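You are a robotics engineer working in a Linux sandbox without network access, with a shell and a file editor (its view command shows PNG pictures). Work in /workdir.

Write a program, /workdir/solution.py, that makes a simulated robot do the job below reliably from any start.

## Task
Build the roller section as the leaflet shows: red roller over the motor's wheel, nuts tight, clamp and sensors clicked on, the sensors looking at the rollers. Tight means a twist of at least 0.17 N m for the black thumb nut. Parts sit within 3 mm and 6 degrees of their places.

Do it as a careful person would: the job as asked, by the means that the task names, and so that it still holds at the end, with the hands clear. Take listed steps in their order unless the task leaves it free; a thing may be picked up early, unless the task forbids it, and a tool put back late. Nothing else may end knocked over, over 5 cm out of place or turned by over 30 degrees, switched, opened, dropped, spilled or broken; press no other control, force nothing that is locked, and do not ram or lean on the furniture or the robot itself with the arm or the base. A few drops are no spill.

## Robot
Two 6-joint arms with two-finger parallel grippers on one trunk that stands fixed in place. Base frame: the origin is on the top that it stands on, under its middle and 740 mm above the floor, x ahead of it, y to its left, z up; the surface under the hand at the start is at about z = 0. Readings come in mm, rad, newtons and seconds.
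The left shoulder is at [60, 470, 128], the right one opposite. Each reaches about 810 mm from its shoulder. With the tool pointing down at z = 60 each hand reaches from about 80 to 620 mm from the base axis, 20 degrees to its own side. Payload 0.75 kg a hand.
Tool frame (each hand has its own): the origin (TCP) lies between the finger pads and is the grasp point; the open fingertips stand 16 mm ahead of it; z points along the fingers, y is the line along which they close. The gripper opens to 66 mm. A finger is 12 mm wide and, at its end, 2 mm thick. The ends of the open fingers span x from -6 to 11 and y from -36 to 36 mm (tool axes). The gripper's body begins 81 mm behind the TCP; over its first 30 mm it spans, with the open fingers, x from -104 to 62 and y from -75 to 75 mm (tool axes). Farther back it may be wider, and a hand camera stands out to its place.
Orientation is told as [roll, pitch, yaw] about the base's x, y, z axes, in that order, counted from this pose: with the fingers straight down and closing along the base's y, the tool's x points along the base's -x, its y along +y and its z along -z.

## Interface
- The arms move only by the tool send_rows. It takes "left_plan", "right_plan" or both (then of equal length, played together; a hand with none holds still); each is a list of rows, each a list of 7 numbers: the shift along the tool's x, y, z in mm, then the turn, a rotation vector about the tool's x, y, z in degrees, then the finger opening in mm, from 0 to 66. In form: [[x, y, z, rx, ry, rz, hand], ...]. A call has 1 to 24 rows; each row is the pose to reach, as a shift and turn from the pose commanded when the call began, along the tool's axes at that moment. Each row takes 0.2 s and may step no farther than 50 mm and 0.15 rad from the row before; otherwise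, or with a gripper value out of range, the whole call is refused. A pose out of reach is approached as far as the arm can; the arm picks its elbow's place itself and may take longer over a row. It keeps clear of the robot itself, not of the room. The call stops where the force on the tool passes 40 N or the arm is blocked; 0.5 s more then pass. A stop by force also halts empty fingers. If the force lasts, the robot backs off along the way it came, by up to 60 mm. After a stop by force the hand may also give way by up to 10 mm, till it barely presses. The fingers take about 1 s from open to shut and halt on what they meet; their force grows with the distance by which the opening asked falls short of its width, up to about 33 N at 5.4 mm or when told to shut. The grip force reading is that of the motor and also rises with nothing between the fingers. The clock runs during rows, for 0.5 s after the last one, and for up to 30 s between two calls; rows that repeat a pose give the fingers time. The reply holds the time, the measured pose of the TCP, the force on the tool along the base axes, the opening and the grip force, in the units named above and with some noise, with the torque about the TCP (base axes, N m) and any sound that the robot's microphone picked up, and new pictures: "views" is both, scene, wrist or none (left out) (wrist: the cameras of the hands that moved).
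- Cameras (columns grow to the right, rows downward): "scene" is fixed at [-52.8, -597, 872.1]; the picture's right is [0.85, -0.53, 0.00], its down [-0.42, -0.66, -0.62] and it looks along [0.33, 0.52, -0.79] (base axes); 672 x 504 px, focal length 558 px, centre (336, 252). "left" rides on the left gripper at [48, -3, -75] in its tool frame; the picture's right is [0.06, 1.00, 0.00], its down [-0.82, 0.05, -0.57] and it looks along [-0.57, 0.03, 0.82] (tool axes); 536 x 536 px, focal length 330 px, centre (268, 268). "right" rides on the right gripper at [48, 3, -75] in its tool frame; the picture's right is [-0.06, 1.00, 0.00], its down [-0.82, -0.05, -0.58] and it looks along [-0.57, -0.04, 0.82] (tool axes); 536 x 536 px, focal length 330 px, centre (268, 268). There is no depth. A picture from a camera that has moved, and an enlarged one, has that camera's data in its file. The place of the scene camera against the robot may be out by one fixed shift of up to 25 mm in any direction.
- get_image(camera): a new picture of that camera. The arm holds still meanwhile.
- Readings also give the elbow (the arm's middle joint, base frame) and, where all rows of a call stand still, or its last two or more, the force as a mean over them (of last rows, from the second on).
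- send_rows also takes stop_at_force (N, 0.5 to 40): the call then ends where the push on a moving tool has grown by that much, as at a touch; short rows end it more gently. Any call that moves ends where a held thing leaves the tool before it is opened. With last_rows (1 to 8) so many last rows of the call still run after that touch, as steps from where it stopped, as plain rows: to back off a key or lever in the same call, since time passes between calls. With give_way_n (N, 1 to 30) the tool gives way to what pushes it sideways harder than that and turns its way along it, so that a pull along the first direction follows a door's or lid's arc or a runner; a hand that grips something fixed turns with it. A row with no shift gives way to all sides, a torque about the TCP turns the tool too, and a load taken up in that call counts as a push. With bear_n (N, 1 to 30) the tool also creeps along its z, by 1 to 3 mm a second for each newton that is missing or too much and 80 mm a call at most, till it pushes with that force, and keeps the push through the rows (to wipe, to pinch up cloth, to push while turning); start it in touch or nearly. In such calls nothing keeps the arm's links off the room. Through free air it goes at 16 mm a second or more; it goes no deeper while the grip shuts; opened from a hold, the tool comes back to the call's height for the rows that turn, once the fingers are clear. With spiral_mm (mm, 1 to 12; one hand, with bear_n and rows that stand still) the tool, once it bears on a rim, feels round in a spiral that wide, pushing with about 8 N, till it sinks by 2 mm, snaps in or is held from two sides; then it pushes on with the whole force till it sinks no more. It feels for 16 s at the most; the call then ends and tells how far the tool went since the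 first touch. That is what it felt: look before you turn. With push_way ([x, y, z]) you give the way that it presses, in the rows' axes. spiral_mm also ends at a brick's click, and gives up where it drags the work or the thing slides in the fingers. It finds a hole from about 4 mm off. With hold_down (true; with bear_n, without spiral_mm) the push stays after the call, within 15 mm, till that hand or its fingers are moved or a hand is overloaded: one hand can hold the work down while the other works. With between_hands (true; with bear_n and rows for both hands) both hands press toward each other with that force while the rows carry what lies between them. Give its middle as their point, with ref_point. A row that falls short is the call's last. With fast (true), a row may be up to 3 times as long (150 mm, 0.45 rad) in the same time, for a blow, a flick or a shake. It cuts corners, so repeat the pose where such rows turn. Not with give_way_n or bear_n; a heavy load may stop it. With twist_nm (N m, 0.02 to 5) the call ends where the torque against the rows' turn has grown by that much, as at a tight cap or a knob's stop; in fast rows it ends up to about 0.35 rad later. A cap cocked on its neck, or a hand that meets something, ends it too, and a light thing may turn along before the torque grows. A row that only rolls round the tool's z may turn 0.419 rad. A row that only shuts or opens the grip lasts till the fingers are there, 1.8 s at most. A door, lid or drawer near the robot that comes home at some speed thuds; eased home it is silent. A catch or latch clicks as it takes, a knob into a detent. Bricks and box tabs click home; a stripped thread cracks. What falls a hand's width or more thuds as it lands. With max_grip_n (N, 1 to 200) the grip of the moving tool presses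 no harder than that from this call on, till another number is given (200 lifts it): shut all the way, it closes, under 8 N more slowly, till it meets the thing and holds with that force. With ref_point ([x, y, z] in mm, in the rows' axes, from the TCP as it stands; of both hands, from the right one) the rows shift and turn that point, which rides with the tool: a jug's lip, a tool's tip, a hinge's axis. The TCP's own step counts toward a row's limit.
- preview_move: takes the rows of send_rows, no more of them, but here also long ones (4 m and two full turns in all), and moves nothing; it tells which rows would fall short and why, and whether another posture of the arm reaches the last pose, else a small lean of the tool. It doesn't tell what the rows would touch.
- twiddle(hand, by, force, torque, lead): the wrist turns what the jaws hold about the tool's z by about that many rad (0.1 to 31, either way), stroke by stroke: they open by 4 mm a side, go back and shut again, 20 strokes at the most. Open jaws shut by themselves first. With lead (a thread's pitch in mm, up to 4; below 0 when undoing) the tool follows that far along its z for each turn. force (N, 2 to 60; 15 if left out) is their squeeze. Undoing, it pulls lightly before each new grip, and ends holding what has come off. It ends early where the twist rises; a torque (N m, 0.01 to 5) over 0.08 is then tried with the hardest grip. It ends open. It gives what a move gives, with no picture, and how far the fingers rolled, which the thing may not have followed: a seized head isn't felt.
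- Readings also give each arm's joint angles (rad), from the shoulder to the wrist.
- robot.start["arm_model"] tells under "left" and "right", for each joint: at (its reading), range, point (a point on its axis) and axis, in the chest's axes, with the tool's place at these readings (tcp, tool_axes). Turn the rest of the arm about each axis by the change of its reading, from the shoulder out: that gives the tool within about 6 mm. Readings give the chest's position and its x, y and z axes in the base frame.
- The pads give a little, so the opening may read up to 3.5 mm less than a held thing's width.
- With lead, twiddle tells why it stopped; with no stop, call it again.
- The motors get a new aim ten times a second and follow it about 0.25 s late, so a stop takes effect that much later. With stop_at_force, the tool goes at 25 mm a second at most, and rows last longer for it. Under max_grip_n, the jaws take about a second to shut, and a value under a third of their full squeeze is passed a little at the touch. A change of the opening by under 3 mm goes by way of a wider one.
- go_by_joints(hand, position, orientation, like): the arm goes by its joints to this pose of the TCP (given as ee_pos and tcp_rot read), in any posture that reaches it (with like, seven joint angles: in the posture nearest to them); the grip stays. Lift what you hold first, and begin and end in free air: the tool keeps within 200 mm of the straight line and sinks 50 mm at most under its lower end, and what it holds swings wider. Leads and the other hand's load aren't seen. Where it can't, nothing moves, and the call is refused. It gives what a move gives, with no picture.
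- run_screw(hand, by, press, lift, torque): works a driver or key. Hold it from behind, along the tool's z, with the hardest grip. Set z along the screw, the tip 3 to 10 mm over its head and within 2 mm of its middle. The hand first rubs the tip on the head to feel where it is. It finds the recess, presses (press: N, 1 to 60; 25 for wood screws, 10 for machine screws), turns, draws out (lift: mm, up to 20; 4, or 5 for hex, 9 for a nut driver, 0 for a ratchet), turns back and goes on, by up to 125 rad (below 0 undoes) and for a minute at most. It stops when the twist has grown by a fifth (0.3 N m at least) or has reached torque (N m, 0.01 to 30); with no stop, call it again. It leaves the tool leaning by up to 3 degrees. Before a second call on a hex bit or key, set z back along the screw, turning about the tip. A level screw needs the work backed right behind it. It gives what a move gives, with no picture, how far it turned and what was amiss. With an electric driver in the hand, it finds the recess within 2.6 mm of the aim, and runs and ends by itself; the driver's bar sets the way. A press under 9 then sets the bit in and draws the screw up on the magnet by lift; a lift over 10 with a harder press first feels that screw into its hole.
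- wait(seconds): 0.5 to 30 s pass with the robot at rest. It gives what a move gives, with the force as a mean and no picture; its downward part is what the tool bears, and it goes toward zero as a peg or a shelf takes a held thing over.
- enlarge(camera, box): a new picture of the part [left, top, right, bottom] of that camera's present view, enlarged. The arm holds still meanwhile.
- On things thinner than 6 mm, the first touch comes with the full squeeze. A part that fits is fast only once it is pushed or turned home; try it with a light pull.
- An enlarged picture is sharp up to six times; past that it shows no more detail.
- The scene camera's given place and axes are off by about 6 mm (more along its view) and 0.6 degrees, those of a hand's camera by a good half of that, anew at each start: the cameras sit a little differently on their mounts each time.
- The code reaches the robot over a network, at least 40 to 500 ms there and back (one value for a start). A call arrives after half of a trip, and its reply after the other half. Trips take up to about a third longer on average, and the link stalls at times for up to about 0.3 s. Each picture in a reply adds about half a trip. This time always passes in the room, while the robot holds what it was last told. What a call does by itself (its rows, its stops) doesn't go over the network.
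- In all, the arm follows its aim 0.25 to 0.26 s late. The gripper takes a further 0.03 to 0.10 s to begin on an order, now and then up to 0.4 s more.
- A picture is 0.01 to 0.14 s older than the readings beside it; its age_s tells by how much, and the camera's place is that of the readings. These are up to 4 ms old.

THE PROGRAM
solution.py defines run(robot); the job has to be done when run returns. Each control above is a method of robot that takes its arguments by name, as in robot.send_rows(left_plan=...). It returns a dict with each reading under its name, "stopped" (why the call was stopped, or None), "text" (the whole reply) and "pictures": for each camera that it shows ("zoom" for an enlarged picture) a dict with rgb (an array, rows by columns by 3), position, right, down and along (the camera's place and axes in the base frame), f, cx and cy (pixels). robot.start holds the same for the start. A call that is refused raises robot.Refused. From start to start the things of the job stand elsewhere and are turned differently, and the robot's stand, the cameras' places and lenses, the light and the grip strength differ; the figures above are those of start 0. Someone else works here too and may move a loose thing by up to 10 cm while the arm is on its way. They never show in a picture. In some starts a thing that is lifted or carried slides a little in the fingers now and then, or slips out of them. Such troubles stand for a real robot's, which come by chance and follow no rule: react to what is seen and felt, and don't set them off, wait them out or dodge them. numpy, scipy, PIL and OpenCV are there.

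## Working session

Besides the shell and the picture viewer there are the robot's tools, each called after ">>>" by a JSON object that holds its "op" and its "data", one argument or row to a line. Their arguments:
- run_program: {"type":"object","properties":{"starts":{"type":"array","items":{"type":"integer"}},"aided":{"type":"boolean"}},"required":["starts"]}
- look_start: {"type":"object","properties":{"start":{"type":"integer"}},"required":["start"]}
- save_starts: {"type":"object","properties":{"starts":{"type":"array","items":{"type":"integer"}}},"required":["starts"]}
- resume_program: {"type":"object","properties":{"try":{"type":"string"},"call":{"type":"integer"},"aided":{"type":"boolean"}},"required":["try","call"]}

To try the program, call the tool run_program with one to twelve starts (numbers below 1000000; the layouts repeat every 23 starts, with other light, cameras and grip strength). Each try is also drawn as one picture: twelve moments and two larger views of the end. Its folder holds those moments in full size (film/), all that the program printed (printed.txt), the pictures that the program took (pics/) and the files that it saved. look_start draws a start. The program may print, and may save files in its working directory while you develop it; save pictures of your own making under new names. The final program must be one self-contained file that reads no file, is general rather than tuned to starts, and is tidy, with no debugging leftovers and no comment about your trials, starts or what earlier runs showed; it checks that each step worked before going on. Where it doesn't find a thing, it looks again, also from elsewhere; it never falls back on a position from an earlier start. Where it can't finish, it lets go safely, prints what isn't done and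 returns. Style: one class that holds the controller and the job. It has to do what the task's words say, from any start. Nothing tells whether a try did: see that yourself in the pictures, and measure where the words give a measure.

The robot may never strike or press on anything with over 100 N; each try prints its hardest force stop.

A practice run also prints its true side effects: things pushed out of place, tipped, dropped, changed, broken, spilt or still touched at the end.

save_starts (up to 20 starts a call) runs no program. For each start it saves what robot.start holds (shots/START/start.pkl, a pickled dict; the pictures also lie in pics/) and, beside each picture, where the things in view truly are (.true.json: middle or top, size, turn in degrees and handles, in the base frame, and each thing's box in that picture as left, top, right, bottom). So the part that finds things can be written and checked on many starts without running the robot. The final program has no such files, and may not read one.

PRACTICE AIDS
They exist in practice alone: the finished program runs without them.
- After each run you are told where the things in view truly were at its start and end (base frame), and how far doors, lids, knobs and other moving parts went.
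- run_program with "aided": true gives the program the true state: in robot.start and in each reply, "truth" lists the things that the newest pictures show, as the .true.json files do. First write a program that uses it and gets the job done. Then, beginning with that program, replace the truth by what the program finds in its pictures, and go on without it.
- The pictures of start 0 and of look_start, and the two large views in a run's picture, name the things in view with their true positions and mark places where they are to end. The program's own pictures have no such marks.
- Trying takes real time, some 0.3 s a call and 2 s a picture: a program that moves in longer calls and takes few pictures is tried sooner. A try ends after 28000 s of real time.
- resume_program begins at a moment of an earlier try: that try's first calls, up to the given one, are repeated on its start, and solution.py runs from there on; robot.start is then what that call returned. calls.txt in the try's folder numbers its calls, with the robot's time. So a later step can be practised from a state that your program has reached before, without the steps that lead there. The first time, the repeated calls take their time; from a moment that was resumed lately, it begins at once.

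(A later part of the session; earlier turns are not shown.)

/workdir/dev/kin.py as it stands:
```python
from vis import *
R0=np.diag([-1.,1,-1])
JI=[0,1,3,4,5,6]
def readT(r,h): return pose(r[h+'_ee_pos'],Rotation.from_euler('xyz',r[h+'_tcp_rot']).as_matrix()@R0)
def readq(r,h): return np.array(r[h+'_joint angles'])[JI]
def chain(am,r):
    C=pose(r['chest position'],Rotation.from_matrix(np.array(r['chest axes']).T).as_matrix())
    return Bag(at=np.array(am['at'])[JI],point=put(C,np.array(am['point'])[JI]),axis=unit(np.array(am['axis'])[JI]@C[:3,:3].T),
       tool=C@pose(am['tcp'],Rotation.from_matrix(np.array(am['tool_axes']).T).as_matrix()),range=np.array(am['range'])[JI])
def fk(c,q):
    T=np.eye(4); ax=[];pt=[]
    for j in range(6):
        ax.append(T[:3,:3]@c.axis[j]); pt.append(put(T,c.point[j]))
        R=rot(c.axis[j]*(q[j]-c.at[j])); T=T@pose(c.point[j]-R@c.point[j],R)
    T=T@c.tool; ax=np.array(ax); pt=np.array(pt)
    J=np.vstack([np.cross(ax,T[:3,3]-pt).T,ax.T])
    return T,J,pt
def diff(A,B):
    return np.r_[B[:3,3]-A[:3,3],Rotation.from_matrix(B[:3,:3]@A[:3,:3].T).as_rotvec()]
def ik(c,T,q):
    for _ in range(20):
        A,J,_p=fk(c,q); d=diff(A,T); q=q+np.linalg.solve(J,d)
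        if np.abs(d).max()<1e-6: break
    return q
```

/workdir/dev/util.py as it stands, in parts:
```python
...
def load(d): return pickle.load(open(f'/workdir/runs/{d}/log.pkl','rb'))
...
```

```bash
cd /workdir/dev; cat > t8.py <<'EOF'
import pickle,numpy as np
from kin import *
np.set_printoptions(suppress=True,linewidth=200,precision=1)
for d in ('008_start0',):
    L=pickle.load(open(f'../runs/{d}/fr.pkl','rb')); q0=L[0][2]; c=chain(pickle.load(open('../runs/007_start0/arm.pkl','rb'))['left'],{'chest position':[0,.2,127.9],'chest axes':np.eye(3)})
    J=fk(c,q0)[1]; print(J)
    for l in L[9:9+24*3:1]:
        w=l[5]; tau=(J[:3].T@w[:3]/1000+J[3:].T@w[3:])
        print(l[0],round(l[1],1),(l[2]-q0)*1000,(l[3]-q0)*1000,np.round(tau,2).tolist())
EOF
python3 t8.py
```

```text
[[-340.2    1.2 -159.3 -157.9 -115.2    0.1]
 [-240.    -1.7  225.9 -111.3  163.3   -0. ]
 [  -0.  -416.3 -289.9   -0.     0.1   -0. ]
 [   0.     0.8    0.8   -0.6    0.8    0. ]
 [   0.     0.6    0.6    0.8    0.6   -0. ]
 [  -1.     0.     0.     0.3    0.     1. ]]
j0 18.4 [2. 0. 0. 0. 0. 0.] [-0.2 22.3  5.4 -1.2  1.9  5.4] [0.08, 0.31, -2.93, 0.07, -2.07, 0.01]
j0 19.3 [4. 0. 0. 0. 0. 0.] [ 2.7 22.2  6.3 -0.6  0.4  4. ] [-0.12, 0.72, -1.69, -0.05, -1.42, 0.01]
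j0 20.3 [6. 0. 0. 0. 0. 0.] [ 4.5 21.3  7.8 -0.6 -0.3  3.9] [-0.0, 0.17, -1.66, 0.14, -1.35, 0.06]
j0 21.1 [8. 0. 0. 0. 0. 0.] [ 8.1 21.7  6.3 -0.6  0.9  4.4] [-0.03, 1.09, 0.52, 0.05, -0.33, 0.01]
j0 22.0 [10.  0.  0.  0.  0.  0.] [10.5 22.4  4.9 -0.6  1.5  4.9] [0.21, 0.13, -1.79, 0.2, -1.46, 0.0]
j0 22.9 [13.  0.  0.  0.  0.  0.] [11.7 21.8  5.8 -0.1  0.4  3.9] [0.19, 0.73, 0.3, 0.2, -0.33, 0.01]
j0 23.8 [16.  0.  0.  0.  0.  0.] [17.8 21.4  5.4 -2.9  1.8  5.7] [0.08, 0.62, -0.72, 0.15, -0.94, 0.02]
j0 24.6 [14.  0.  0.  0.  0.  0.] [17.2 20.2  6.7 -1.8  0.   2.9] [0.35, 1.02, 0.21, 0.31, -0.51, 0.07]
j0 25.5 [12.  0.  0.  0.  0.  0.] [16.  20.5  5.9 -1.8  0.5  1.6] [0.37, 0.83, -0.44, 0.33, -0.87, 0.04]
j0 26.4 [10.  0.  0.  0.  0.  0.] [14.7 19.5  6.6 -1.7  0.7  4.3] [-0.05, 0.0, -1.2, 0.06, -0.81, -0.03]
j0 27.2 [8. 0. 0. 0. 0. 0.] [13.1 19.4  6.8 -1.8  0.7  3.8] [0.09, 0.16, -1.11, 0.14, -0.83, 0.01]
j0 28.1 [6. 0. 0. 0. 0. 0.] [10.4 19.3  7.3 -1.8  0.3  3. ] [0.06, 0.41, -0.86, 0.18, -0.77, 0.06]
j0 28.9 [4. 0. 0. 0. 0. 0.] [ 9.  19.3  7.  -1.8  0.6  3.6] [-0.09, 0.3, -0.88, 0.01, -0.75, -0.02]
j0 29.8 [2. 0. 0. 0. 0. 0.] [ 5.3 19.6  5.1 -1.8  2.2  0.9] [-0.2, 0.28, -1.29, 0.04, -1.18, 0.04]
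j0 30.7 [0. 0. 0. 0. 0. 0.] [ 3.2 19.1  6.6 -1.9  1.2 -1.2] [-0.0, 0.21, -1.01, 0.14, -0.8, 0.06]
j0 31.5 [-3.  0.  0.  0.  0.  0.] [ 0.6 20.2  4.5 -1.9  2.1  0.2] [0.21, 0.8, -0.66, 0.16, -0.81, -0.02]
j0 32.4 [-6.  0.  0.  0.  0.  0.] [-1.7 18.8  6.6 -1.8  1.4  1.9] [0.06, 0.47, -0.7, 0.15, -0.71, 0.03]
j0 33.2 [-9.  0.  0.  0.  0.  0.] [-3.4 18.8  6.3 -1.8  1.8  2.2] [0.2, 0.49, -0.97, 0.18, -0.89, 0.03]
j0 34.1 [-12.   0.   0.   0.   0.   0.] [-7.6 18.5  5.6 -1.2  1.9  0.9] [-0.08, 0.14, -1.63, 0.05, -1.14, 0.01]
j0 35.0 [-16.   0.   0.   0.   0.   0.] [-11.2  17.    8.5  -2.3  -1.4   1.6] [-0.01, -0.83, -2.71, 0.1, -1.29, 0.03]
j0 35.9 [-12.   0.   0.   0.   0.   0.] [-11.2  17.    8.5  -2.3  -1.4   2.6] [-0.2, 0.17, -1.26, -0.02, -0.99, 0.02]
j0 36.7 [-8.  0.  0.  0.  0.  0.] [-9.1 17.1  8.7 -2.3 -1.7  4.6] [-0.18, -0.03, -2.39, -0.02, -1.45, -0.01]
j0 37.6 [-4.  0.  0.  0.  0.  0.] [-6.7 18.7  6.1 -2.3 -0.7  4. ] [0.15, -0.5, -3.03, 0.2, -1.68, 0.03]
j0 38.4 [0. 0. 0. 0. 0. 0.] [-3.  16.8  9.1 -2.3 -1.8  3.7] [-0.06, 0.69, 0.73, -0.1, -0.06, 0.0]
j1 39.3 [0. 2. 0. 0. 0. 0.] [-2.3 17.7  7.9 -3.4  0.2  4.8] [0.06, 0.46, 0.46, -0.03, -0.12, 0.0]
j1 40.2 [0. 4. 0. 0. 0. 0.] [-2.3 17.6  7.7 -3.4  0.5  4.8] [-0.07, 0.13, 0.39, -0.12, 0.16, -0.02]
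j1 41.0 [0. 6. 0. 0. 0. 0.] [-2.3 17.6  7.7 -3.4  0.5  4.8] [-0.06, -0.06, -0.15, -0.02, 0.03, 0.02]
j1 41.9 [0. 8. 0. 0. 0. 0.] [-2.8 17.5  8.8 -2.3 -2.2  4. ] [-0.21, -0.82, -2.08, -0.13, -0.86, 0.01]
j1 42.8 [ 0. 10.  0.  0.  0.  0.] [-2.6 16.7 10.3 -1.2 -4.6 -1.1] [-0.0, -0.53, 0.21, -0.1, 0.17, 0.0]
j1 43.6 [ 0. 13.  0.  0.  0.  0.] [-2.4 16.5 10.5 -1.2 -4.6 -0.9] [-0.08, -0.17, 0.85, -0.16, 0.51, -0.01]
j1 44.5 [ 0. 16.  0.  0.  0.  0.] [-2.9 17.9  8.9 -0.1 -2.4 -1.7] [0.17, -0.85, -0.26, -0.03, 0.29, -0.0]
j1 45.4 [ 0. 14.  0.  0.  0.  0.] [-2.7 17.8  9.4 -0.1 -2.8 -1.5] [0.03, 0.04, 2.09, -0.09, 1.27, -0.01]
j1 46.2 [ 0. 12.  0.  0.  0.  0.] [-2.5 18.7  7.9 -0.2  1.5 -1.2] [-0.03, 0.39, 2.5, -0.1, 1.37, 0.03]
j1 47.1 [ 0. 10.  0.  0.  0.  0.] [-2.5 18.6  7.6 -0.2  1.8 -1.2] [0.15, 0.31, 2.44, -0.03, 1.37, -0.0]
j1 48.0 [0. 8. 0. 0. 0. 0.] [-2.5 19.   7.  -0.3  2.  -3.3] [0.31, 0.63, 1.87, 0.1, 0.91, 0.01]
j1 48.9 [0. 6. 0. 0. 0. 0.] [-2.5 18.5  7.4 -0.3  2.1 -3.2] [-0.17, 0.84, 2.58, -0.13, 1.19, -0.01]
j1 49.7 [0. 4. 0. 0. 0. 0.] [-2.3 18.7  6.8 -0.3  2.5 -3.1] [-0.03, 1.03, 2.79, -0.04, 1.27, -0.01]
j1 50.6 [0. 2. 0. 0. 0. 0.] [-1.5 19.   6.  -0.2  3.  -0.3] [0.26, -0.15, -1.36, 0.2, -0.67, -0.01]
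j1 51.4 [0. 0. 0. 0. 0. 0.] [-1.  18.9  6.2 -0.2  2.9  0.2] [0.0, 0.44, -0.48, 0.1, -0.52, 0.03]
j1 52.3 [ 0. -3.  0.  0.  0.  0.] [-1.3 18.4  6.9 -0.2  2.7 -2. ] [-0.07, 0.49, -0.75, 0.06, -0.93, 0.04]
j1 53.2 [ 0. -6.  0.  0.  0.  0.] [-0.7 18.1  6.7 -1.4  4.9 -1.2] [-0.08, 0.91, -0.66, -0.07, -0.78, -0.03]
j1 54.1 [ 0. -9.  0.  0.  0.  0.] [-1.  17.4  7.2 -0.7  0.6 -1.7] [-0.25, 0.98, -0.49, -0.24, -0.9, -0.02]
j1 55.0 [  0. -12.   0.   0.   0.   0.] [-1.2 17.   7.1 -0.7  1.1  0.2] [-0.58, 2.05, 0.69, -0.36, -0.75, -0.01]
j1 55.8 [  0. -16.   0.   0.   0.   0.] [ 0.1 15.8  5.8 -1.7  1.7  1.7] [0.09, 1.32, -0.86, -0.06, -1.46, -0.02]
j1 56.7 [  0. -12.   0.   0.   0.   0.] [-0.7 13.8  7.2  0.  -0.2  0.3] [-0.2, 0.31, -2.45, -0.17, -1.73, 0.0]
j1 57.6 [ 0. -8.  0.  0.  0.  0.] [-0.5 13.2  8.  -0.5 -3.2  0.7] [0.19, 0.91, -0.37, 0.21, -0.83, 0.01]
j1 58.4 [ 0. -4.  0.  0.  0.  0.] [ 0.6 13.9  6.3 -0.4 -2.2  1.8] [-0.13, -0.44, -2.8, 0.02, -1.57, 0.0]
j1 59.3 [0. 0. 0. 0. 0. 0.] [ 0.5 13.7  6.6 -0.4 -2.3  1.6] [0.05, 0.13, 0.15, 0.02, -0.15, 0.01]
j2 60.2 [0. 0. 2. 0. 0. 0.] [ 0.5 13.8  6.9 -0.4 -2.6  1.6] [0.2, -0.57, -2.46, 0.04, -1.35, 0.0]
j2 61.0 [0. 0. 4. 0. 0. 0.] [ 0.5 13.4  7.7 -0.4 -3.1  1.7] [0.24, -0.65, -2.39, 0.11, -1.26, 0.02]
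j2 61.9 [0. 0. 6. 0. 0. 0.] [ 1.2 12.5 15.3  0.6 -4.3  2.2] [0.35, -0.23, -0.29, 0.02, -0.3, 0.0]
j2 62.7 [0. 0. 8. 0. 0. 0.] [ 0.5 12.8 14.9  2.3 -3.   1. ] [-0.16, 0.11, -0.19, -0.22, -0.43, -0.06]
j2 63.6 [ 0.  0. 10.  0.  0.  0.] [ 0.3 12.6 15.5  2.3 -3.4  0.9] [-0.01, -0.71, -1.74, -0.06, -1.0, 0.0]
j2 64.5 [ 0.  0. 13.  0.  0.  0.] [ 0.1 12.7 19.3  1.6 -2.9  0.9] [-0.03, -0.67, -2.66, -0.12, -1.36, -0.02]
j2 65.3 [ 0.  0. 16.  0.  0.  0.] [-0.1 13.  25.   2.3 -4.6  0.6] [0.5, -0.67, -2.45, 0.17, -1.24, -0.01]
j2 66.2 [ 0.  0. 14.  0.  0.  0.] [-0.4 12.9 25.1  2.3 -4.6  0.2] [0.21, 0.28, -0.14, 0.09, -0.32, 0.01]
j2 67.0 [ 0.  0. 12.  0.  0.  0.] [-0.4 12.9 25.1  2.8 -1.9  0.2] [0.0, 1.45, 2.56, -0.02, 0.89, -0.0]
j2 67.9 [ 0.  0. 10.  0.  0.  0.] [-0.3 13.1 24.5  2.8 -1.5  0.3] [0.07, 0.51, 1.02, 0.12, 0.62, -0.0]
j2 68.8 [0. 0. 8. 0. 0. 0.] [-0.2 13.  20.1  1.2 -1.7  0.7] [-0.02, 1.17, 2.59, 0.1, 1.03, 0.03]
j2 69.7 [0. 0. 6. 0. 0. 0.] [-0.3 12.4 15.6  1.3 -0.2  0.5] [0.23, 0.89, 2.86, 0.21, 1.37, 0.01]
j2 70.5 [0. 0. 4. 0. 0. 0.] [-0.8 12.7 13.1  2.7  1.7 -0.3] [-0.05, 0.98, 3.15, 0.11, 1.54, -0.0]
j2 71.4 [0. 0. 2. 0. 0. 0.] [ 0.2 12.8 12.6  1.1  1.   1.1] [0.0, -0.04, 0.65, 0.14, 0.72, 0.03]
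j2 72.2 [0. 0. 0. 0. 0. 0.] [ 0.1 13.1 11.7  1.1  1.5  1. ] [0.11, 0.99, 2.58, 0.14, 1.33, -0.04]
j2 73.1 [ 0.  0. -3.  0.  0.  0.] [-0.2 13.3  8.   1.7  0.7  0.5] [-0.05, 1.11, 3.18, 0.07, 1.6, -0.0]
j2 74.0 [ 0.  0. -6.  0.  0.  0.] [ 0.7 13.8  5.   0.7  1.1  1.6] [0.07, 0.79, 2.79, 0.13, 1.63, -0.0]
j2 74.8 [ 0.  0. -9.  0.  0.  0.] [ 0.5 12.8  1.7  0.5  0.5  1.5] [-0.31, 0.94, 2.9, -0.01, 1.62, 0.02]
j2 75.7 [  0.   0. -12.   0.   0.   0.] [-0.1 13.1 -5.8  1.8  2.4  0.5] [-0.25, 0.68, 3.2, -0.02, 1.73, 0.02]
j2 76.6 [  0.   0. -16.   0.   0.   0.] [ 0.1 12.7 -6.2  1.3  0.5  0.8] [-0.02, 0.1, 0.52, 0.1, 0.57, 0.05]
j2 77.4 [  0.   0. -12.   0.   0.   0.] [-0.1 12.9 -6.5  1.3  0.6  0.6] [0.2, -0.27, -0.16, 0.06, 0.04, -0.02]
j2 78.3 [ 0.  0. -8.  0.  0.  0.] [-0.1 13.  -6.3  1.3  0.3  0.6] [0.41, -0.63, -1.27, 0.15, -0.35, 0.01]
j2 79.2 [ 0.  0. -4.  0.  0.  0.] [-0.6 12.3 -2.1  1.2  0.4  0.2] [0.08, -0.21, 0.04, 0.13, -0.1, -0.01]
j2 80.0 [0. 0. 0. 0. 0. 0.] [-0.4 13.6  0.2  0.5  1.2  0.5] [0.14, -1.39, -2.29, 0.2, -0.71, 0.03]
```

```bash
cd /workdir; ls; ls dev runs; wc -l dev/*.py; cat dev/vis.py
```

```text
dev
pics
runs
shots
solution.py
start0
dev:
__pycache__
bundle.py
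dump.py
ex.py
fit_007_start0.pkl
fit_007_start3.pkl
fit_007_start8.pkl
kin.py
mods.py
mont.py
plateT.pkl
t1.py
t2.py
t3.py
t4.py
t5.py
t6.py
t7.py
t8.py
util.py
vis.py

runs:
002_start1
004_start0
005_start0
006_start0
007_start0
007_start3
007_start8
008_start0
008_start3
   51 dev/bundle.py
    7 dev/dump.py
   39 dev/ex.py
   24 dev/kin.py
   55 dev/mods.py
   17 dev/mont.py
   14 dev/t1.py
   12 dev/t2.py
   11 dev/t3.py
   29 dev/t4.py
   31 dev/t5.py
   17 dev/t6.py
   38 dev/t7.py
    9 dev/t8.py
   21 dev/util.py
  335 dev/vis.py
  710 total
import numpy as np
import cv2
from types import SimpleNamespace as Bag
from scipy.spatial import ConvexHull
from scipy.spatial.transform import Rotation


# ---------------------------------------------------------------- poses
def pose(at=(0, 0, 0), turn=None):
    """4x4 pose from a position and a rotation matrix."""
    T = np.eye(4)
    T[:3, 3] = at
    if turn is not None:
        T[:3, :3] = turn
    return T


def rot(vector):
    return Rotation.from_rotvec(np.array(vector, float)).as_matrix()


def flat(x, y, z=0.0, yaw=0.0):
    """An upright pose; yaw in degrees."""
    return pose((x, y, z), rot((0, 0, np.radians(yaw))))


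def inv(T):
    return pose(-T[:3, :3].T @ T[:3, 3], T[:3, :3].T)


def put(T, points):
    return np.asarray(points, float) @ T[:3, :3].T + T[:3, 3]


def step(six):
    """Pose from a shift (mm) and a rotation vector (rad)."""
    return pose(six[:3], rot(six[3:]))


def six(T):
    return np.r_[T[:3, 3], Rotation.from_matrix(T[:3, :3]).as_rotvec()]


def skew(v):
    return np.array([[0, -v[2], v[1]], [v[2], 0, -v[0]], [-v[1], v[0], 0]])


def adjoint(T):
    """Carries a small step in T's own axes over to the axes that T is given in."""
    R = T[:3, :3]
    return np.block([[R, skew(T[:3, 3]) @ R], [np.zeros((3, 3)), R]])


def spread(mm, degrees):
    """Covariance of a small step with these standard deviations."""
    return np.diag(np.r_[np.ones(3) * mm, np.radians(np.ones(3) * degrees)] ** 2)


def unit(v):
    return v / (np.linalg.norm(v, axis=-1, keepdims=True) + 1e-12)


def yaw_of(T):
    return np.degrees(np.arctan2(T[1, 0], T[0, 0]))


def wrap(degrees, period=360.0):
    return (degrees + period / 2) % period - period / 2


# ---------------------------------------------------------------- solids
COLOURS = dict(mat=(35, 105, 140), plate=(215, 210, 210), pink=(215, 70, 100), green=(150, 195, 90),
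               navy=(40, 45, 100), grey=(80, 80, 84), steel=(185, 185, 190), gear=(135, 135, 142),
               black=(36, 36, 38), red=(180, 45, 52), purple=(135, 120, 180), yellow=(215, 180, 55),
               blue=(60, 100, 180), white=(245, 245, 245), cap=(125, 108, 115), tray=(72, 72, 76),
               finger=(38, 38, 38), hole=(60, 60, 60))
PAINT = {name: k for k, name in enumerate(COLOURS)}
LOG_COLOUR = np.log(np.array(list(COLOURS.values()), float) + 12)
OPPONENT = np.array([[0.33, 0.33, 0.33], [0.7, -0.7, 0.0], [0.4, 0.4, -0.8]])


def hull(paint, corners, edges=()):
    """A convex solid; edges are pairs of corner numbers."""
    corners = np.array(corners, float)
    planes = np.unique(np.round(ConvexHull(corners).equations, 7), axis=0)
    return Bag(paint=PAINT[paint], corners=corners, planes=planes, edges=list(edges), radius=None)


def prism(paint, outline, low, high, axis=2):
    """A convex outline drawn out from low to high along an axis."""
    n = len(outline)
    corners = [np.insert(np.array(p, float), axis, h) for h in (low, high) for p in outline]
    edges = [(a + k, a + (k + 1) % n) for a in (0, n) for k in range(n)] + [(k, k + n) for k in range(n)]
    return hull(paint, corners, edges)


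def box(paint, x0, x1, y0, y1, z0, z1):
    return prism(paint, [(x0, y0), (x1, y0), (x1, y1), (x0, y1)], z0, z1)


def rod(paint, a, b, radius, rims=True):
    a, b = np.array(a, float), np.array(b, float)
    axis = unit(b - a)
    u = unit(np.cross(axis, (0.3, 0.5, 0.8)))
    v = np.cross(axis, u)
    corners = np.array([e + radius * (i * u + j * v) for e in (a, b) for i in (-1, 1) for j in (-1, 1)])
    return Bag(paint=PAINT[paint], corners=corners, a=a, b=b, axis=axis, u=u, v=v, radius=radius, rims=rims)


def shape(solids, counts=None):
    """A rigid set of solids with points strewn along its edges."""
    points, ways, owner, serial, numbers = [], [], [], [], []
    for k, s in enumerate(solids):
        if s.radius is None:
            lines = [(s.corners[i], s.corners[j]) for i, j in s.edges]
        else:
            lines = [(s.a, None), (s.b, None)] * s.rims
        for a, b in lines:
            length = 2 * np.pi * s.radius if b is None else np.linalg.norm(b - a) - 1.0
            n = int(length / 0.5) if counts is None else counts[len(numbers)]
            numbers.append(n)
            if n < 1:
                continue
            t = (np.arange(n)[:, None] + 0.5) / n
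            if b is None:
                cos, sin = np.cos(2 * np.pi * t), np.sin(2 * np.pi * t)
                points.append(a + s.radius * (cos * s.u + sin * s.v))
                ways.append(cos * s.v - sin * s.u)
            else:
                points.append(a + unit(b - a) * (0.5 + t * length))
                ways.append(np.tile(unit(b - a), (n, 1)))
            owner.append(np.full(n, k))
            serial.append(np.arange(n) - n // 2)
    corners = np.vstack([s.corners for s in solids])
    join = lambda parts, width: np.concatenate(parts) if parts else np.zeros((0,) + width, int)
    return Bag(solids=solids, points=join(points, (3,)), ways=join(ways, (3,)), owner=join(owner, ()),
               serial=join(serial, ()), counts=numbers, low=corners.min(0), high=corners.max(0))


# ---------------------------------------------------------------- pictures
def project(picture, points):
    """Pixel places (edges of pixels are whole numbers) of points in camera axes."""
    z = np.maximum(points[..., 2:], 1e-3)
    return picture.f * points[..., :2] / z + picture.centre


def rays(picture, pixels):
    pixels = np.asarray(pixels, float)
    return np.concatenate([(pixels - picture.centre) / picture.f, np.ones(pixels.shape[:-1] + (1,))], -1)


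def as_picture(raw):
    rgb = np.asarray(raw["rgb"])
    return Bag(rgb=rgb, f=float(raw["f"]), centre=np.array([raw["cx"], raw["cy"]], float),
               size=np.array(rgb.shape[1::-1]), soft=cv2.GaussianBlur(rgb.astype(np.float32), (0, 0), 0.7))


def trace(scene, picture, pixels):
    """What each pixel's ray meets first: depth, paint, number of the thing, and surface normal."""
    directions = rays(picture, pixels)
    n = len(directions)
    depth, paint, thing, normal = np.full(n, 1e6), np.zeros(n, int), np.full(n, -1), np.zeros((n, 3))
    for number, (model, T) in enumerate(scene):
        origin, local = inv(T)[:3, 3], directions @ T[:3, :3]
        for s in model.solids:
            seen = put(T, s.corners)
            if seen[:, 2].max() < 1:
                continue
            if seen[:, 2].min() > 1:
                uv = project(picture, seen)
                (u0, v0), (u1, v1) = uv.min(0), uv.max(0)
                i = np.flatnonzero((pixels[:, 0] > u0) & (pixels[:, 0] < u1) & (pixels[:, 1] > v0) & (pixels[:, 1] < v1))
                if not len(i):
                    continue
            else:
                i = np.arange(n)
            near, far, face = pierce(s, origin, local[i])
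            hit = (near < far) & (near > 0) & (near < depth[i])
            i = i[hit]
            depth[i], paint[i], thing[i], normal[i] = near[hit], s.paint, number, face[hit] @ T[:3, :3].T
    return depth, paint, thing, normal


def pierce(s, origin, directions):
    """Where rays enter and leave a solid, and the normal where they enter."""
    if s.radius is None:
        slope = directions @ s.planes[:, :3].T
        t = -(s.planes[:, :3] @ origin + s.planes[:, 3]) / np.where(np.abs(slope) < 1e-9, 1e-9, slope)
        enter = np.where(slope < -1e-9, t, -1e9)
        return enter.max(1), np.where(slope >= -1e-9, t, 1e9).min(1), s.planes[enter.argmax(1), :3]
    start = origin - s.a
    h, slope = start @ s.axis, directions @ s.axis + 1e-12
    o, d = start - h * s.axis, directions - slope[:, None] * s.axis
    a, b = (d * d).sum(1) + 1e-12, d @ o
    square = b * b - a * (o @ o - s.radius ** 2)
    root = np.sqrt(np.maximum(square, 0))
    side, ends = (-b - root) / a, np.array([-h / slope, (np.linalg.norm(s.b - s.a) - h) / slope])
    face = np.where((side > ends.min(0))[:, None], (o + side[:, None] * d) / s.radius,
                    -np.sign(slope)[:, None] * s.axis)
    return np.maximum(side, ends.min(0)), np.where(square > 0, np.minimum((-b + root) / a, ends.max(0)), -1e9), face


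def outline_points(model, eye):
    """Edge points of a model, with the sides of its rods as seen from the eye."""
    points, ways, owner, serial = [model.points], [model.ways], [model.owner], [model.serial]
    for k, s in enumerate(model.solids):
        if s.radius is None:
            continue
        off = eye - s.a - ((eye - s.a) @ s.axis) * s.axis
        distance, n = np.linalg.norm(off), int(round(np.linalg.norm(s.b - s.a))) * 2 - 1
        if distance < 1.2 * s.radius or n < 2:
            continue
        cos = s.radius / distance
        for side in (-1, 1):
            out = cos * off / distance + side * np.sqrt(1 - cos * cos) * np.cross(s.axis, off / distance)
            points.append(s.a + s.radius * out + (np.arange(n)[:, None] + 1) / (n + 1) * (s.b - s.a))
            ways.append(np.tile(s.axis, (n, 1)))
            owner.append(np.full(n, k))
            serial.append(np.arange(n) - n // 2)
    return [np.concatenate(a) for a in (points, ways, owner, serial)]


def visible_edges(picture, model, T, others, gap=5.0):
    """Points on the model's edges that this picture should show, with the paints on both sides."""
    points, ways, owner, serial = outline_points(model, inv(T)[:3, 3])
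    seen = put(T, points)
    uv = project(picture, seen)
    along = project(picture, seen + 0.5 * ways @ T[:3, :3].T) - uv
    every = np.maximum(1, np.round(gap / (np.linalg.norm(along, axis=1) + 1e-6)))
    i = np.flatnonzero((seen[:, 2] > 15) & (uv > 4).all(1) & (uv < picture.size - 4).all(1) & (serial % every == 0))
    uv, seen, across = uv[i], seen[i], unit(along[i]) @ np.array([[0, 1.0], [-1, 0]])
    offsets = np.array([-2.5, -0.4, 0.4, 2.5])
    hits = trace([(model, T)] + list(others), picture, (uv + offsets[:, None, None] * across).reshape(-1, 2))
    depth, paint, thing, normal = (a.reshape((4, len(i)) + a.shape[1:]) for a in hits)
    own = (thing[1:3] == 0) & (np.abs(depth[1:3] - seen[:, 2]) < 1.0 + 4 * seen[:, 2] / picture.f)
    front = depth[1:3].min(0) > seen[:, 2] - 1.5 - 8 * seen[:, 2] / picture.f
    bent = (normal[1] * normal[2]).sum(1) < 0.6
    clear = (paint[0] == paint[1]) & (paint[2] == paint[3]) & (paint != PAINT["finger"]).all(0)
    k = own.any(0) & front & clear & ((paint[1] != paint[2]) | bent)
    return Bag(points=points[i][k], uv=uv[k], across=across[k], before=paint[1][k], after=paint[2][k],
               owner=owner[i][k], index=i[k], picture=picture)


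def find_edges(e, reach):
    """Along each point's normal: how good an edge of the expected colours lies at each offset."""
    offsets = np.arange(-reach - 3, reach + 4, dtype=np.float32)
    along = e.across @ np.array([[0, 1.0], [-1, 0]])
    grid = (e.uv - 0.5)[:, None] + offsets[:, None] * e.across[:, None]
    line = sum(cv2.remap(e.picture.soft, (grid + t * along[:, None]).astype(np.float32), None, cv2.INTER_LINEAR,
                         borderMode=cv2.BORDER_REPLICATE) for t in (-1.5, 0, 1.5)) / 3
    slope = np.linalg.norm((line[:, 2:] - line[:, :-2]) @ OPPONENT.T, axis=2)
    left, middle, right = slope[:, 1:-3], slope[:, 2:-2], slope[:, 3:-1]
    peak = (middle >= left) & (middle > right)
    place = offsets[3:-3] + np.where(peak, 0.5 * (left - right) / np.minimum(left - 2 * middle + right, -1e-6), 0)
    logs = np.log(line + 12) @ OPPONENT.T
    change = (logs[:, 5:-1] + logs[:, 6:] - logs[:, 1:-5] - logs[:, :-6]) / 2
    expected = (LOG_COLOUR[e.after] - LOG_COLOUR[e.before]) @ OPPONENT.T
    weights = np.array([0.6, 1, 1])
    agree = (unit(change * weights) * unit(expected * weights)[:, None]).sum(2)
    sure = np.clip(np.linalg.norm(expected * weights, axis=1) / 0.3, 0, 1)[:, None]
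    plain = 0.5 * unit(change)[..., 0] ** 2
    match = sure * (0.05 + 0.95 * np.clip(agree, 0, 1) ** 2) + (1 - sure) * plain
    strength = (middle / (line[:, 3:-3].mean(2) + 40)) ** 2
    quality = peak * match * strength / (strength + 0.06 ** 2) * (0.4 + 0.6 * middle / (middle.max(1, keepdims=True) + 1e-6))
    best = np.argsort(-quality, axis=1)[:, :5]
    e.offset, e.quality = np.take_along_axis(place, best, 1), np.take_along_axis(quality, best, 1)
    e.sure = sure[:, 0]


def edge_slopes(e, T):
    """How far each edge point moves across its edge (px) for a small step of the thing in its own axes."""
    seen = put(T, e.points)
    pull = np.c_[e.across, -(e.across * seen[:, :2]).sum(1) / seen[:, 2]] * e.picture.f / seen[:, 2:]
    pull = pull @ T[:3, :3]
    return np.c_[pull, np.cross(e.points, pull)]


def gather(pictures, model, T, others, cov, most):
    """Edge candidates from all pictures, searched as far as the covariance asks for."""
    found = []
    for picture in pictures:
        e = visible_edges(picture, model, T, others)
        if len(e.uv) < 3:
            continue
        e.slopes = edge_slopes(e, T)
        doubt = np.sqrt(np.einsum("ni,ij,nj->n", e.slopes, cov, e.slopes))
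        find_edges(e, int(np.clip(2.5 * np.percentile(doubt, 80) + 3, 4, most)))
        e.blur = np.hypot(0.5, 0.1 * picture.f / put(T, e.points)[:, 2])
        found.append(e)
    if not found:
        return None
    names = ("slopes", "offset", "quality", "blur", "sure", "owner")
    return Bag(parts=found, **{n: np.concatenate([getattr(e, n) for e in found]) for n in names})


def settle(g, starts, lean, information, widths):
    """Robust least squares from several starting steps at once, with a shrinking tolerance."""
    steps = np.array(starts)
    outer = (g.slopes[:, :, None] * g.slopes[:, None]).reshape(-1, 36)
    worth = min(1.0, 60 / len(g.blur))
    for width in widths:
        tolerance = np.hypot(g.blur, width)
        miss = g.offset - (steps @ g.slopes.T)[..., None]
        belief = g.quality * np.exp(-0.5 * (miss / tolerance[:, None]) ** 2)
        total = belief.sum(2)
        weight = worth * total / (total + 0.15) / tolerance ** 2
        miss = (belief * miss).sum(2) / (total + 1e-9)
        normal = (weight @ outer).reshape(-1, 6, 6)
        pull = (weight * miss) @ g.slopes - (steps + lean) @ information
        steps = steps + np.linalg.solve(normal + information, pull[..., None])[..., 0]
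    merit = worth * np.log(total + 0.15).sum(1) - 0.5 * np.einsum("ki,ij,kj->k", steps + lean, information, steps + lean)
    k = merit.argmax()
    return steps[k], normal[k], total[k]


def fit(pictures, model, guess, cov, others=()):
    """Pose of a model in camera axes from its edges, starting at a guess with this covariance."""
    T, information, doubt = guess, np.linalg.inv(cov), cov
    draws = np.random.default_rng(0).standard_normal((40, 6))
    result = Bag(T=guess, cov=cov, information=np.zeros((6, 6)), support=0.0, count=0, edges=None)
    for turn in range(3):
        g = gather(pictures, model, T, others, doubt, (40, 14, 6)[turn])
        if g is None:
            break
        wide = np.sqrt(np.median(np.einsum("ni,ij,nj->n", g.slopes, doubt, g.slopes)))
        starts = np.vstack([np.zeros(6), draws[:(40, 8, 0)[turn]] @ np.linalg.cholesky(doubt).T])
        widths = np.r_[np.geomspace(np.clip(0.6 * wide, 0.6, 10), 0.5, (9, 6, 2)[turn]), 0, 0, 0]
        move, normal, total = settle(g, starts, six(inv(guess) @ T), information, widths)
        T = T @ step(move)
        after = np.linalg.inv(normal + information)
        doubt = doubt * 0.06 + after
        support = (g.sure * np.clip(total / 0.25, 0, 1)).sum() / (g.sure.sum() + 3)
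        result = Bag(T=T, cov=after, information=normal, support=support, count=int(g.sure.sum()), edges=g)
        g.total = total
    return result
```

```bash
cd /workdir; cat dev/mods.py dev/util.py dev/kin.py dev/ex.py
```

```text
from vis import *
P0=dict(
 plate=dict(L=185,y0=-60,y1=80,t=13,sx=160,sy=35,sr=2.6,sh=17,sl=148,sw=4,px=76,py=64,pw=6.8,ph=58,gw=3.8,gh=9.9,cx=14.4,cy=8,co=0.9,ct=0.6,
            r0=-120.2,r1=-31.8,rw=1.32,rl=11.8,rh=4.7,rm=0,s0=-77,s1=-57.3,sa=-15.2,sb=15.2,kx=-44.2,ka=-18.1,kb=18.1,kr=1.8,kh=7.2),
 frame=dict(L=174,w=11.9,t=5.4,hx=160,hr=3.6,wl=125.9,ww=3.8,sb=49.3,top=60.2,sw=3.5,ch=2,pitch=38,p1=76,p2=116,pr=2.4,ph=69.5),
 rail=dict(L=105,w=6,h=12,hx=76,hr=3),
 stop=dict(L=43,w=7,h=17.7,hx=35,hr=3.2),
 clamp=dict(L=22,w=8,h=35.2,t=4.3,inner=14),
 nut=dict(r=12.5,z0=4.5,h=14.8,br=7,hr=3.3),
 roller=dict(r=11,L=26.8,cr=5,cl=30,ar=2.9,al=40),
 motor=dict(x0=-42,x1=42,w=13.1,t=4.5,g0=-39.7,g1=3.5,gw=11.2,gh=32.5,cz=17,cr=12,c1=35.7,c2=40.7,wx=-19,wz=22.5,wr=16.7,w0=14.4,w1=21.5,hr=9),
 sensor=dict(w=13,d=9,h=28,lx=4.5,lz=19,lr=2.5,ll=14,ta=8,tb=6,tc=-6),
)
def plate(p):
    p=Bag(**p); S=[box('plate',-p.L,p.L,p.y0,p.y1,-p.t,0)]
    for s,c in ((-1,'pink'),(1,'green')):
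        S.append(box(c,-p.sl,p.sl,s*p.sy-p.sw,s*p.sy+p.sw,-0.5,0.03))
        for e in (-1,1):
            S.append(rod('steel',(e*p.sx,s*p.sy,0),(e*p.sx,s*p.sy,p.sh),p.sr))
            ye=p.y0 if s<0 else p.y1
            S.append(box('navy',e*(p.L-p.cx),e*(p.L+p.co),ye-s*p.cy,ye+s*p.co,-p.t,p.ct))
        S.append(box('grey',s*p.px-p.pw,s*p.px+p.pw,p.py-p.pw,p.py+p.pw,0,p.ph))
        S.append(box('grey',s*p.px-p.gw,s*p.px+p.gw,p.py-p.gw,p.py+p.gw,p.ph,p.ph+p.gh))
    for x in (p.r0,p.r1): S.append(box('grey',x-p.rw,x+p.rw,p.rm-p.rl,p.rm+p.rl,0,p.rh))
    for y in (p.sa,p.sb): S.append(box('grey',p.s0,p.s1,y-p.rw,y+p.rw,0,p.rh))
    for y in (p.ka,p.kb): S.append(rod('steel',(p.kx,y,0),(p.kx,y,p.kh),p.kr))
    return S
def frame(p,c='green'):
    p=Bag(**p); S=[box(c,-p.L,p.L,-p.w,p.w,0,p.t),box(c,-p.wl,p.wl,-p.ww,p.ww,p.t,p.sb)]
    xs=[-p.wl-p.sw]+[(k-2.5)*p.pitch for k in range(6)]+[p.wl+p.sw]
    for a,b in zip(xs[:-1],xs[1:]):
        a+=p.sw;b-=p.sw
        S.append(prism(c,[(a,p.sb),(b,p.sb),(b,p.top-p.ch),(b-p.ch,p.top),(a+p.ch,p.top),(a,p.top-p.ch)],-p.ww,p.ww,1))
    for s in (-1,1):
        S.append(rod('hole',(s*p.hx,0,p.t-0.1),(s*p.hx,0,p.t+0.02),p.hr))
        for x in (p.p1,p.p2): S.append(rod('steel',(s*x,0,p.top),(s*x,0,p.ph-1),p.pr))
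    return S
def rail(p):
    p=Bag(**p); return [box('purple',-p.L,p.L,-p.w,p.w,0,p.h)]+[rod('hole',(s*p.hx,0,p.h-.1),(s*p.hx,0,p.h+.02),p.hr) for s in (-1,1)]
def stop(p):
    p=Bag(**p); return [box('yellow',-p.w,p.w,-p.L,p.L,0,p.h)]+[rod('hole',(0,s*p.hx,p.h-.1),(0,s*p.hx,p.h+.02),p.hr) for s in (-1,1)]
def clamp(p):
    p=Bag(**p); return [box('pink',-p.w,p.w,-p.L,p.L,p.h-p.t,p.h)]+[box('pink',-p.w,p.w,s*p.inner,s*p.L,0,p.h-p.t) for s in (-1,1)]
def nut(p):
    p=Bag(**p); a=np.radians(np.arange(12)*30)
    return [prism('black',np.c_[np.cos(a),np.sin(a)]*p.r,p.z0,p.h),rod('black',(0,0,0),(0,0,p.z0),p.br)]
def roller(p,c='red'):
    p=Bag(**p); return [rod(c,(0,-p.L,0),(0,p.L,0),p.r),rod('black',(0,-p.cl,0),(0,p.cl,0),p.cr),rod('steel',(0,-p.al,0),(0,p.al,0),p.ar)]
def motor(p):
    p=Bag(**p); return [box('green',p.x0,p.x1,-p.w,p.w,0,p.t),box('gear',p.g0,p.g1,-p.gw,p.gw,p.t,p.gh),rod('steel',(p.g1,0,p.cz),(p.c1,0,p.cz),p.cr),rod('cap',(p.c1,0,p.cz),(p.c2,0,p.cz),p.cr),
        rod('black',(p.wx,p.w0,p.wz),(p.wx,p.w1,p.wz),p.wr),rod('pink',(p.wx,p.w1-.1,p.wz),(p.wx,p.w1+.1,p.wz),p.hr)]
def sensor(p):
    p=Bag(**p); return [box('blue',-p.w,p.w,-p.d,p.d,0,p.h),prism('white',[(-p.ta,p.tb),(0,p.tc),(p.ta,p.tb)],p.h-.1,p.h+.03),
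        rod('black',(-p.lx,-p.d,p.lz),(-p.lx,-p.ll,p.lz),p.lr),rod('steel',(p.lx,-p.d,p.lz),(p.lx,-p.ll,p.lz),p.lr)]
MAKE=dict(plate=plate,frame=frame,rail=rail,stop=stop,clamp=clamp,nut=nut,roller=roller,motor=motor,sensor=sensor)
import pickle
from vis import *
from PIL import Image, ImageDraw
def camT(p): 
    R=np.array([p['right'],p['down'],p['along']],float).T
    return pose(p['position'],Rotation.from_matrix(R).as_matrix())
def load(d): return pickle.load(open(f'/workdir/runs/{d}/log.pkl','rb'))
def overlay(pic,items,others=(),scale=1,rot=True,text=None,g=None):
    im=Image.fromarray(pic.rgb).resize(tuple(int(x) for x in pic.size*scale),Image.BICUBIC); d=ImageDraw.Draw(im)
    for k,(m,T) in enumerate(items):
        e=visible_edges(pic,m,T,list(others)+[it for j,it in enumerate(items) if j!=k],gap=3)
        for u,v in e.uv*scale: d.rectangle([u-.5,v-.5,u+.5,v+.5],fill=[(255,255,0),(0,255,255),(255,128,0)][k%3])
    if rot: im=im.rotate(180)
    if text: ImageDraw.Draw(im).text((3,3),text,fill=(255,255,255))
    return im
def mont(ims,cols,out='/tmp/a.png',size=None):
    if size: ims=[i.resize((size,int(size*i.height/i.width)),Image.LANCZOS) for i in ims]
    w=max(i.width for i in ims);h=max(i.height for i in ims)
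    M=Image.new('RGB',(cols*w,h*((len(ims)+cols-1)//cols)))
    for k,im in enumerate(ims): M.paste(im,((k%cols)*w,(k//cols)*h))
    M.save(out)
from vis import *
R0=np.diag([-1.,1,-1])
JI=[0,1,3,4,5,6]
def readT(r,h): return pose(r[h+'_ee_pos'],Rotation.from_euler('xyz',r[h+'_tcp_rot']).as_matrix()@R0)
def readq(r,h): return np.array(r[h+'_joint angles'])[JI]
def chain(am,r):
    C=pose(r['chest position'],Rotation.from_matrix(np.array(r['chest axes']).T).as_matrix())
    return Bag(at=np.array(am['at'])[JI],point=put(C,np.array(am['point'])[JI]),axis=unit(np.array(am['axis'])[JI]@C[:3,:3].T),
       tool=C@pose(am['tcp'],Rotation.from_matrix(np.array(am['tool_axes']).T).as_matrix()),range=np.array(am['range'])[JI])
def fk(c,q):
    T=np.eye(4); ax=[];pt=[]
    for j in range(6):
        ax.append(T[:3,:3]@c.axis[j]); pt.append(put(T,c.point[j]))
        R=rot(c.axis[j]*(q[j]-c.at[j])); T=T@pose(c.point[j]-R@c.point[j],R)
    T=T@c.tool; ax=np.array(ax); pt=np.array(pt)
    J=np.vstack([np.cross(ax,T[:3,3]-pt).T,ax.T])
    return T,J,pt
def diff(A,B):
    return np.r_[B[:3,3]-A[:3,3],Rotation.from_matrix(B[:3,:3]@A[:3,:3].T).as_rotvec()]
def ik(c,T,q):
    for _ in range(20):
        A,J,_p=fk(c,q); d=diff(A,T); q=q+np.linalg.solve(J,d)
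        if np.abs(d).max()<1e-6: break
    return q
import numpy as np, pickle, os, time, sys
from scipy.spatial.transform import Rotation as Rot
R0=np.diag([-1.,1,-1])
def Rof(o): return Rot.from_euler('xyz',o).as_matrix()@R0
def pose(r,h):
    return np.array(r[h+'_ee_pos'],float), Rof(r[h+'_tcp_rot'])
class Ex:
    def __init__(s,robot):
        s.robot=robot; s.r=robot.start; s.log=[]; s.n=0
    def upd(s,r):
        if 'left_ee_pos' in r: s.r=r
        return r
    def gj(s,h,p,o):
        try:
            return s.upd(s.robot.go_by_joints(hand=h,position=[float(x) for x in p],orientation=[float(x) for x in o]))
        except s.robot.Refused as e:
            print('refused',h,p,o,e)
    def move(s,h,p,R,w=66,step=40,**kw):
        p0,Rc=pose(s.r,h)
        d=Rc.T@(np.array(p)-p0); rv=Rot.from_matrix(Rc.T@R).as_rotvec()
        n=int(max(1,np.ceil(np.linalg.norm(d)/step),np.ceil(np.linalg.norm(rv)/0.14)))
        if n>24:
            s.move(h,p0+(np.array(p)-p0)/2,Rc@Rot.from_rotvec(rv/2).as_matrix(),w,step,**kw)
            return s.move(h,p,R,w,step,**kw)
        rows=[list(d*k/n)+list(np.degrees(rv)*k/n)+[w] for k in range(1,n+1)]
        r=s.upd(s.robot.send_rows(**{h+'_plan':rows},**kw))
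        if r['stopped']: print('stopped',r['stopped'])
        return r
    def rows(s,h,rows,**kw):
        return s.upd(s.robot.send_rows(**{h+'_plan':[[float(x) for x in r] for r in rows]},**kw))
    def snap(s,h,tag,box=None):
        if box is None: p=s.robot.get_image(camera=h)['pictures'][h]
        else: p=s.robot.enlarge(camera=h,box=[float(b) for b in box])['pictures']['zoom']
        s.log.append(dict(tag=tag,hand=h,pic=p,read={k:v for k,v in s.r.items() if k not in('pictures','text')}))
        return p
    def save(s,name='log.pkl'): pickle.dump(s.log,open(name,'wb'))
def proj(p,X):
    d=np.array(X,float)-p['position']
    return np.array([p['cx']+p['f']*(d@p['right'])/(d@p['along']),p['cy']+p['f']*(d@p['down'])/(d@p['along'])])
```

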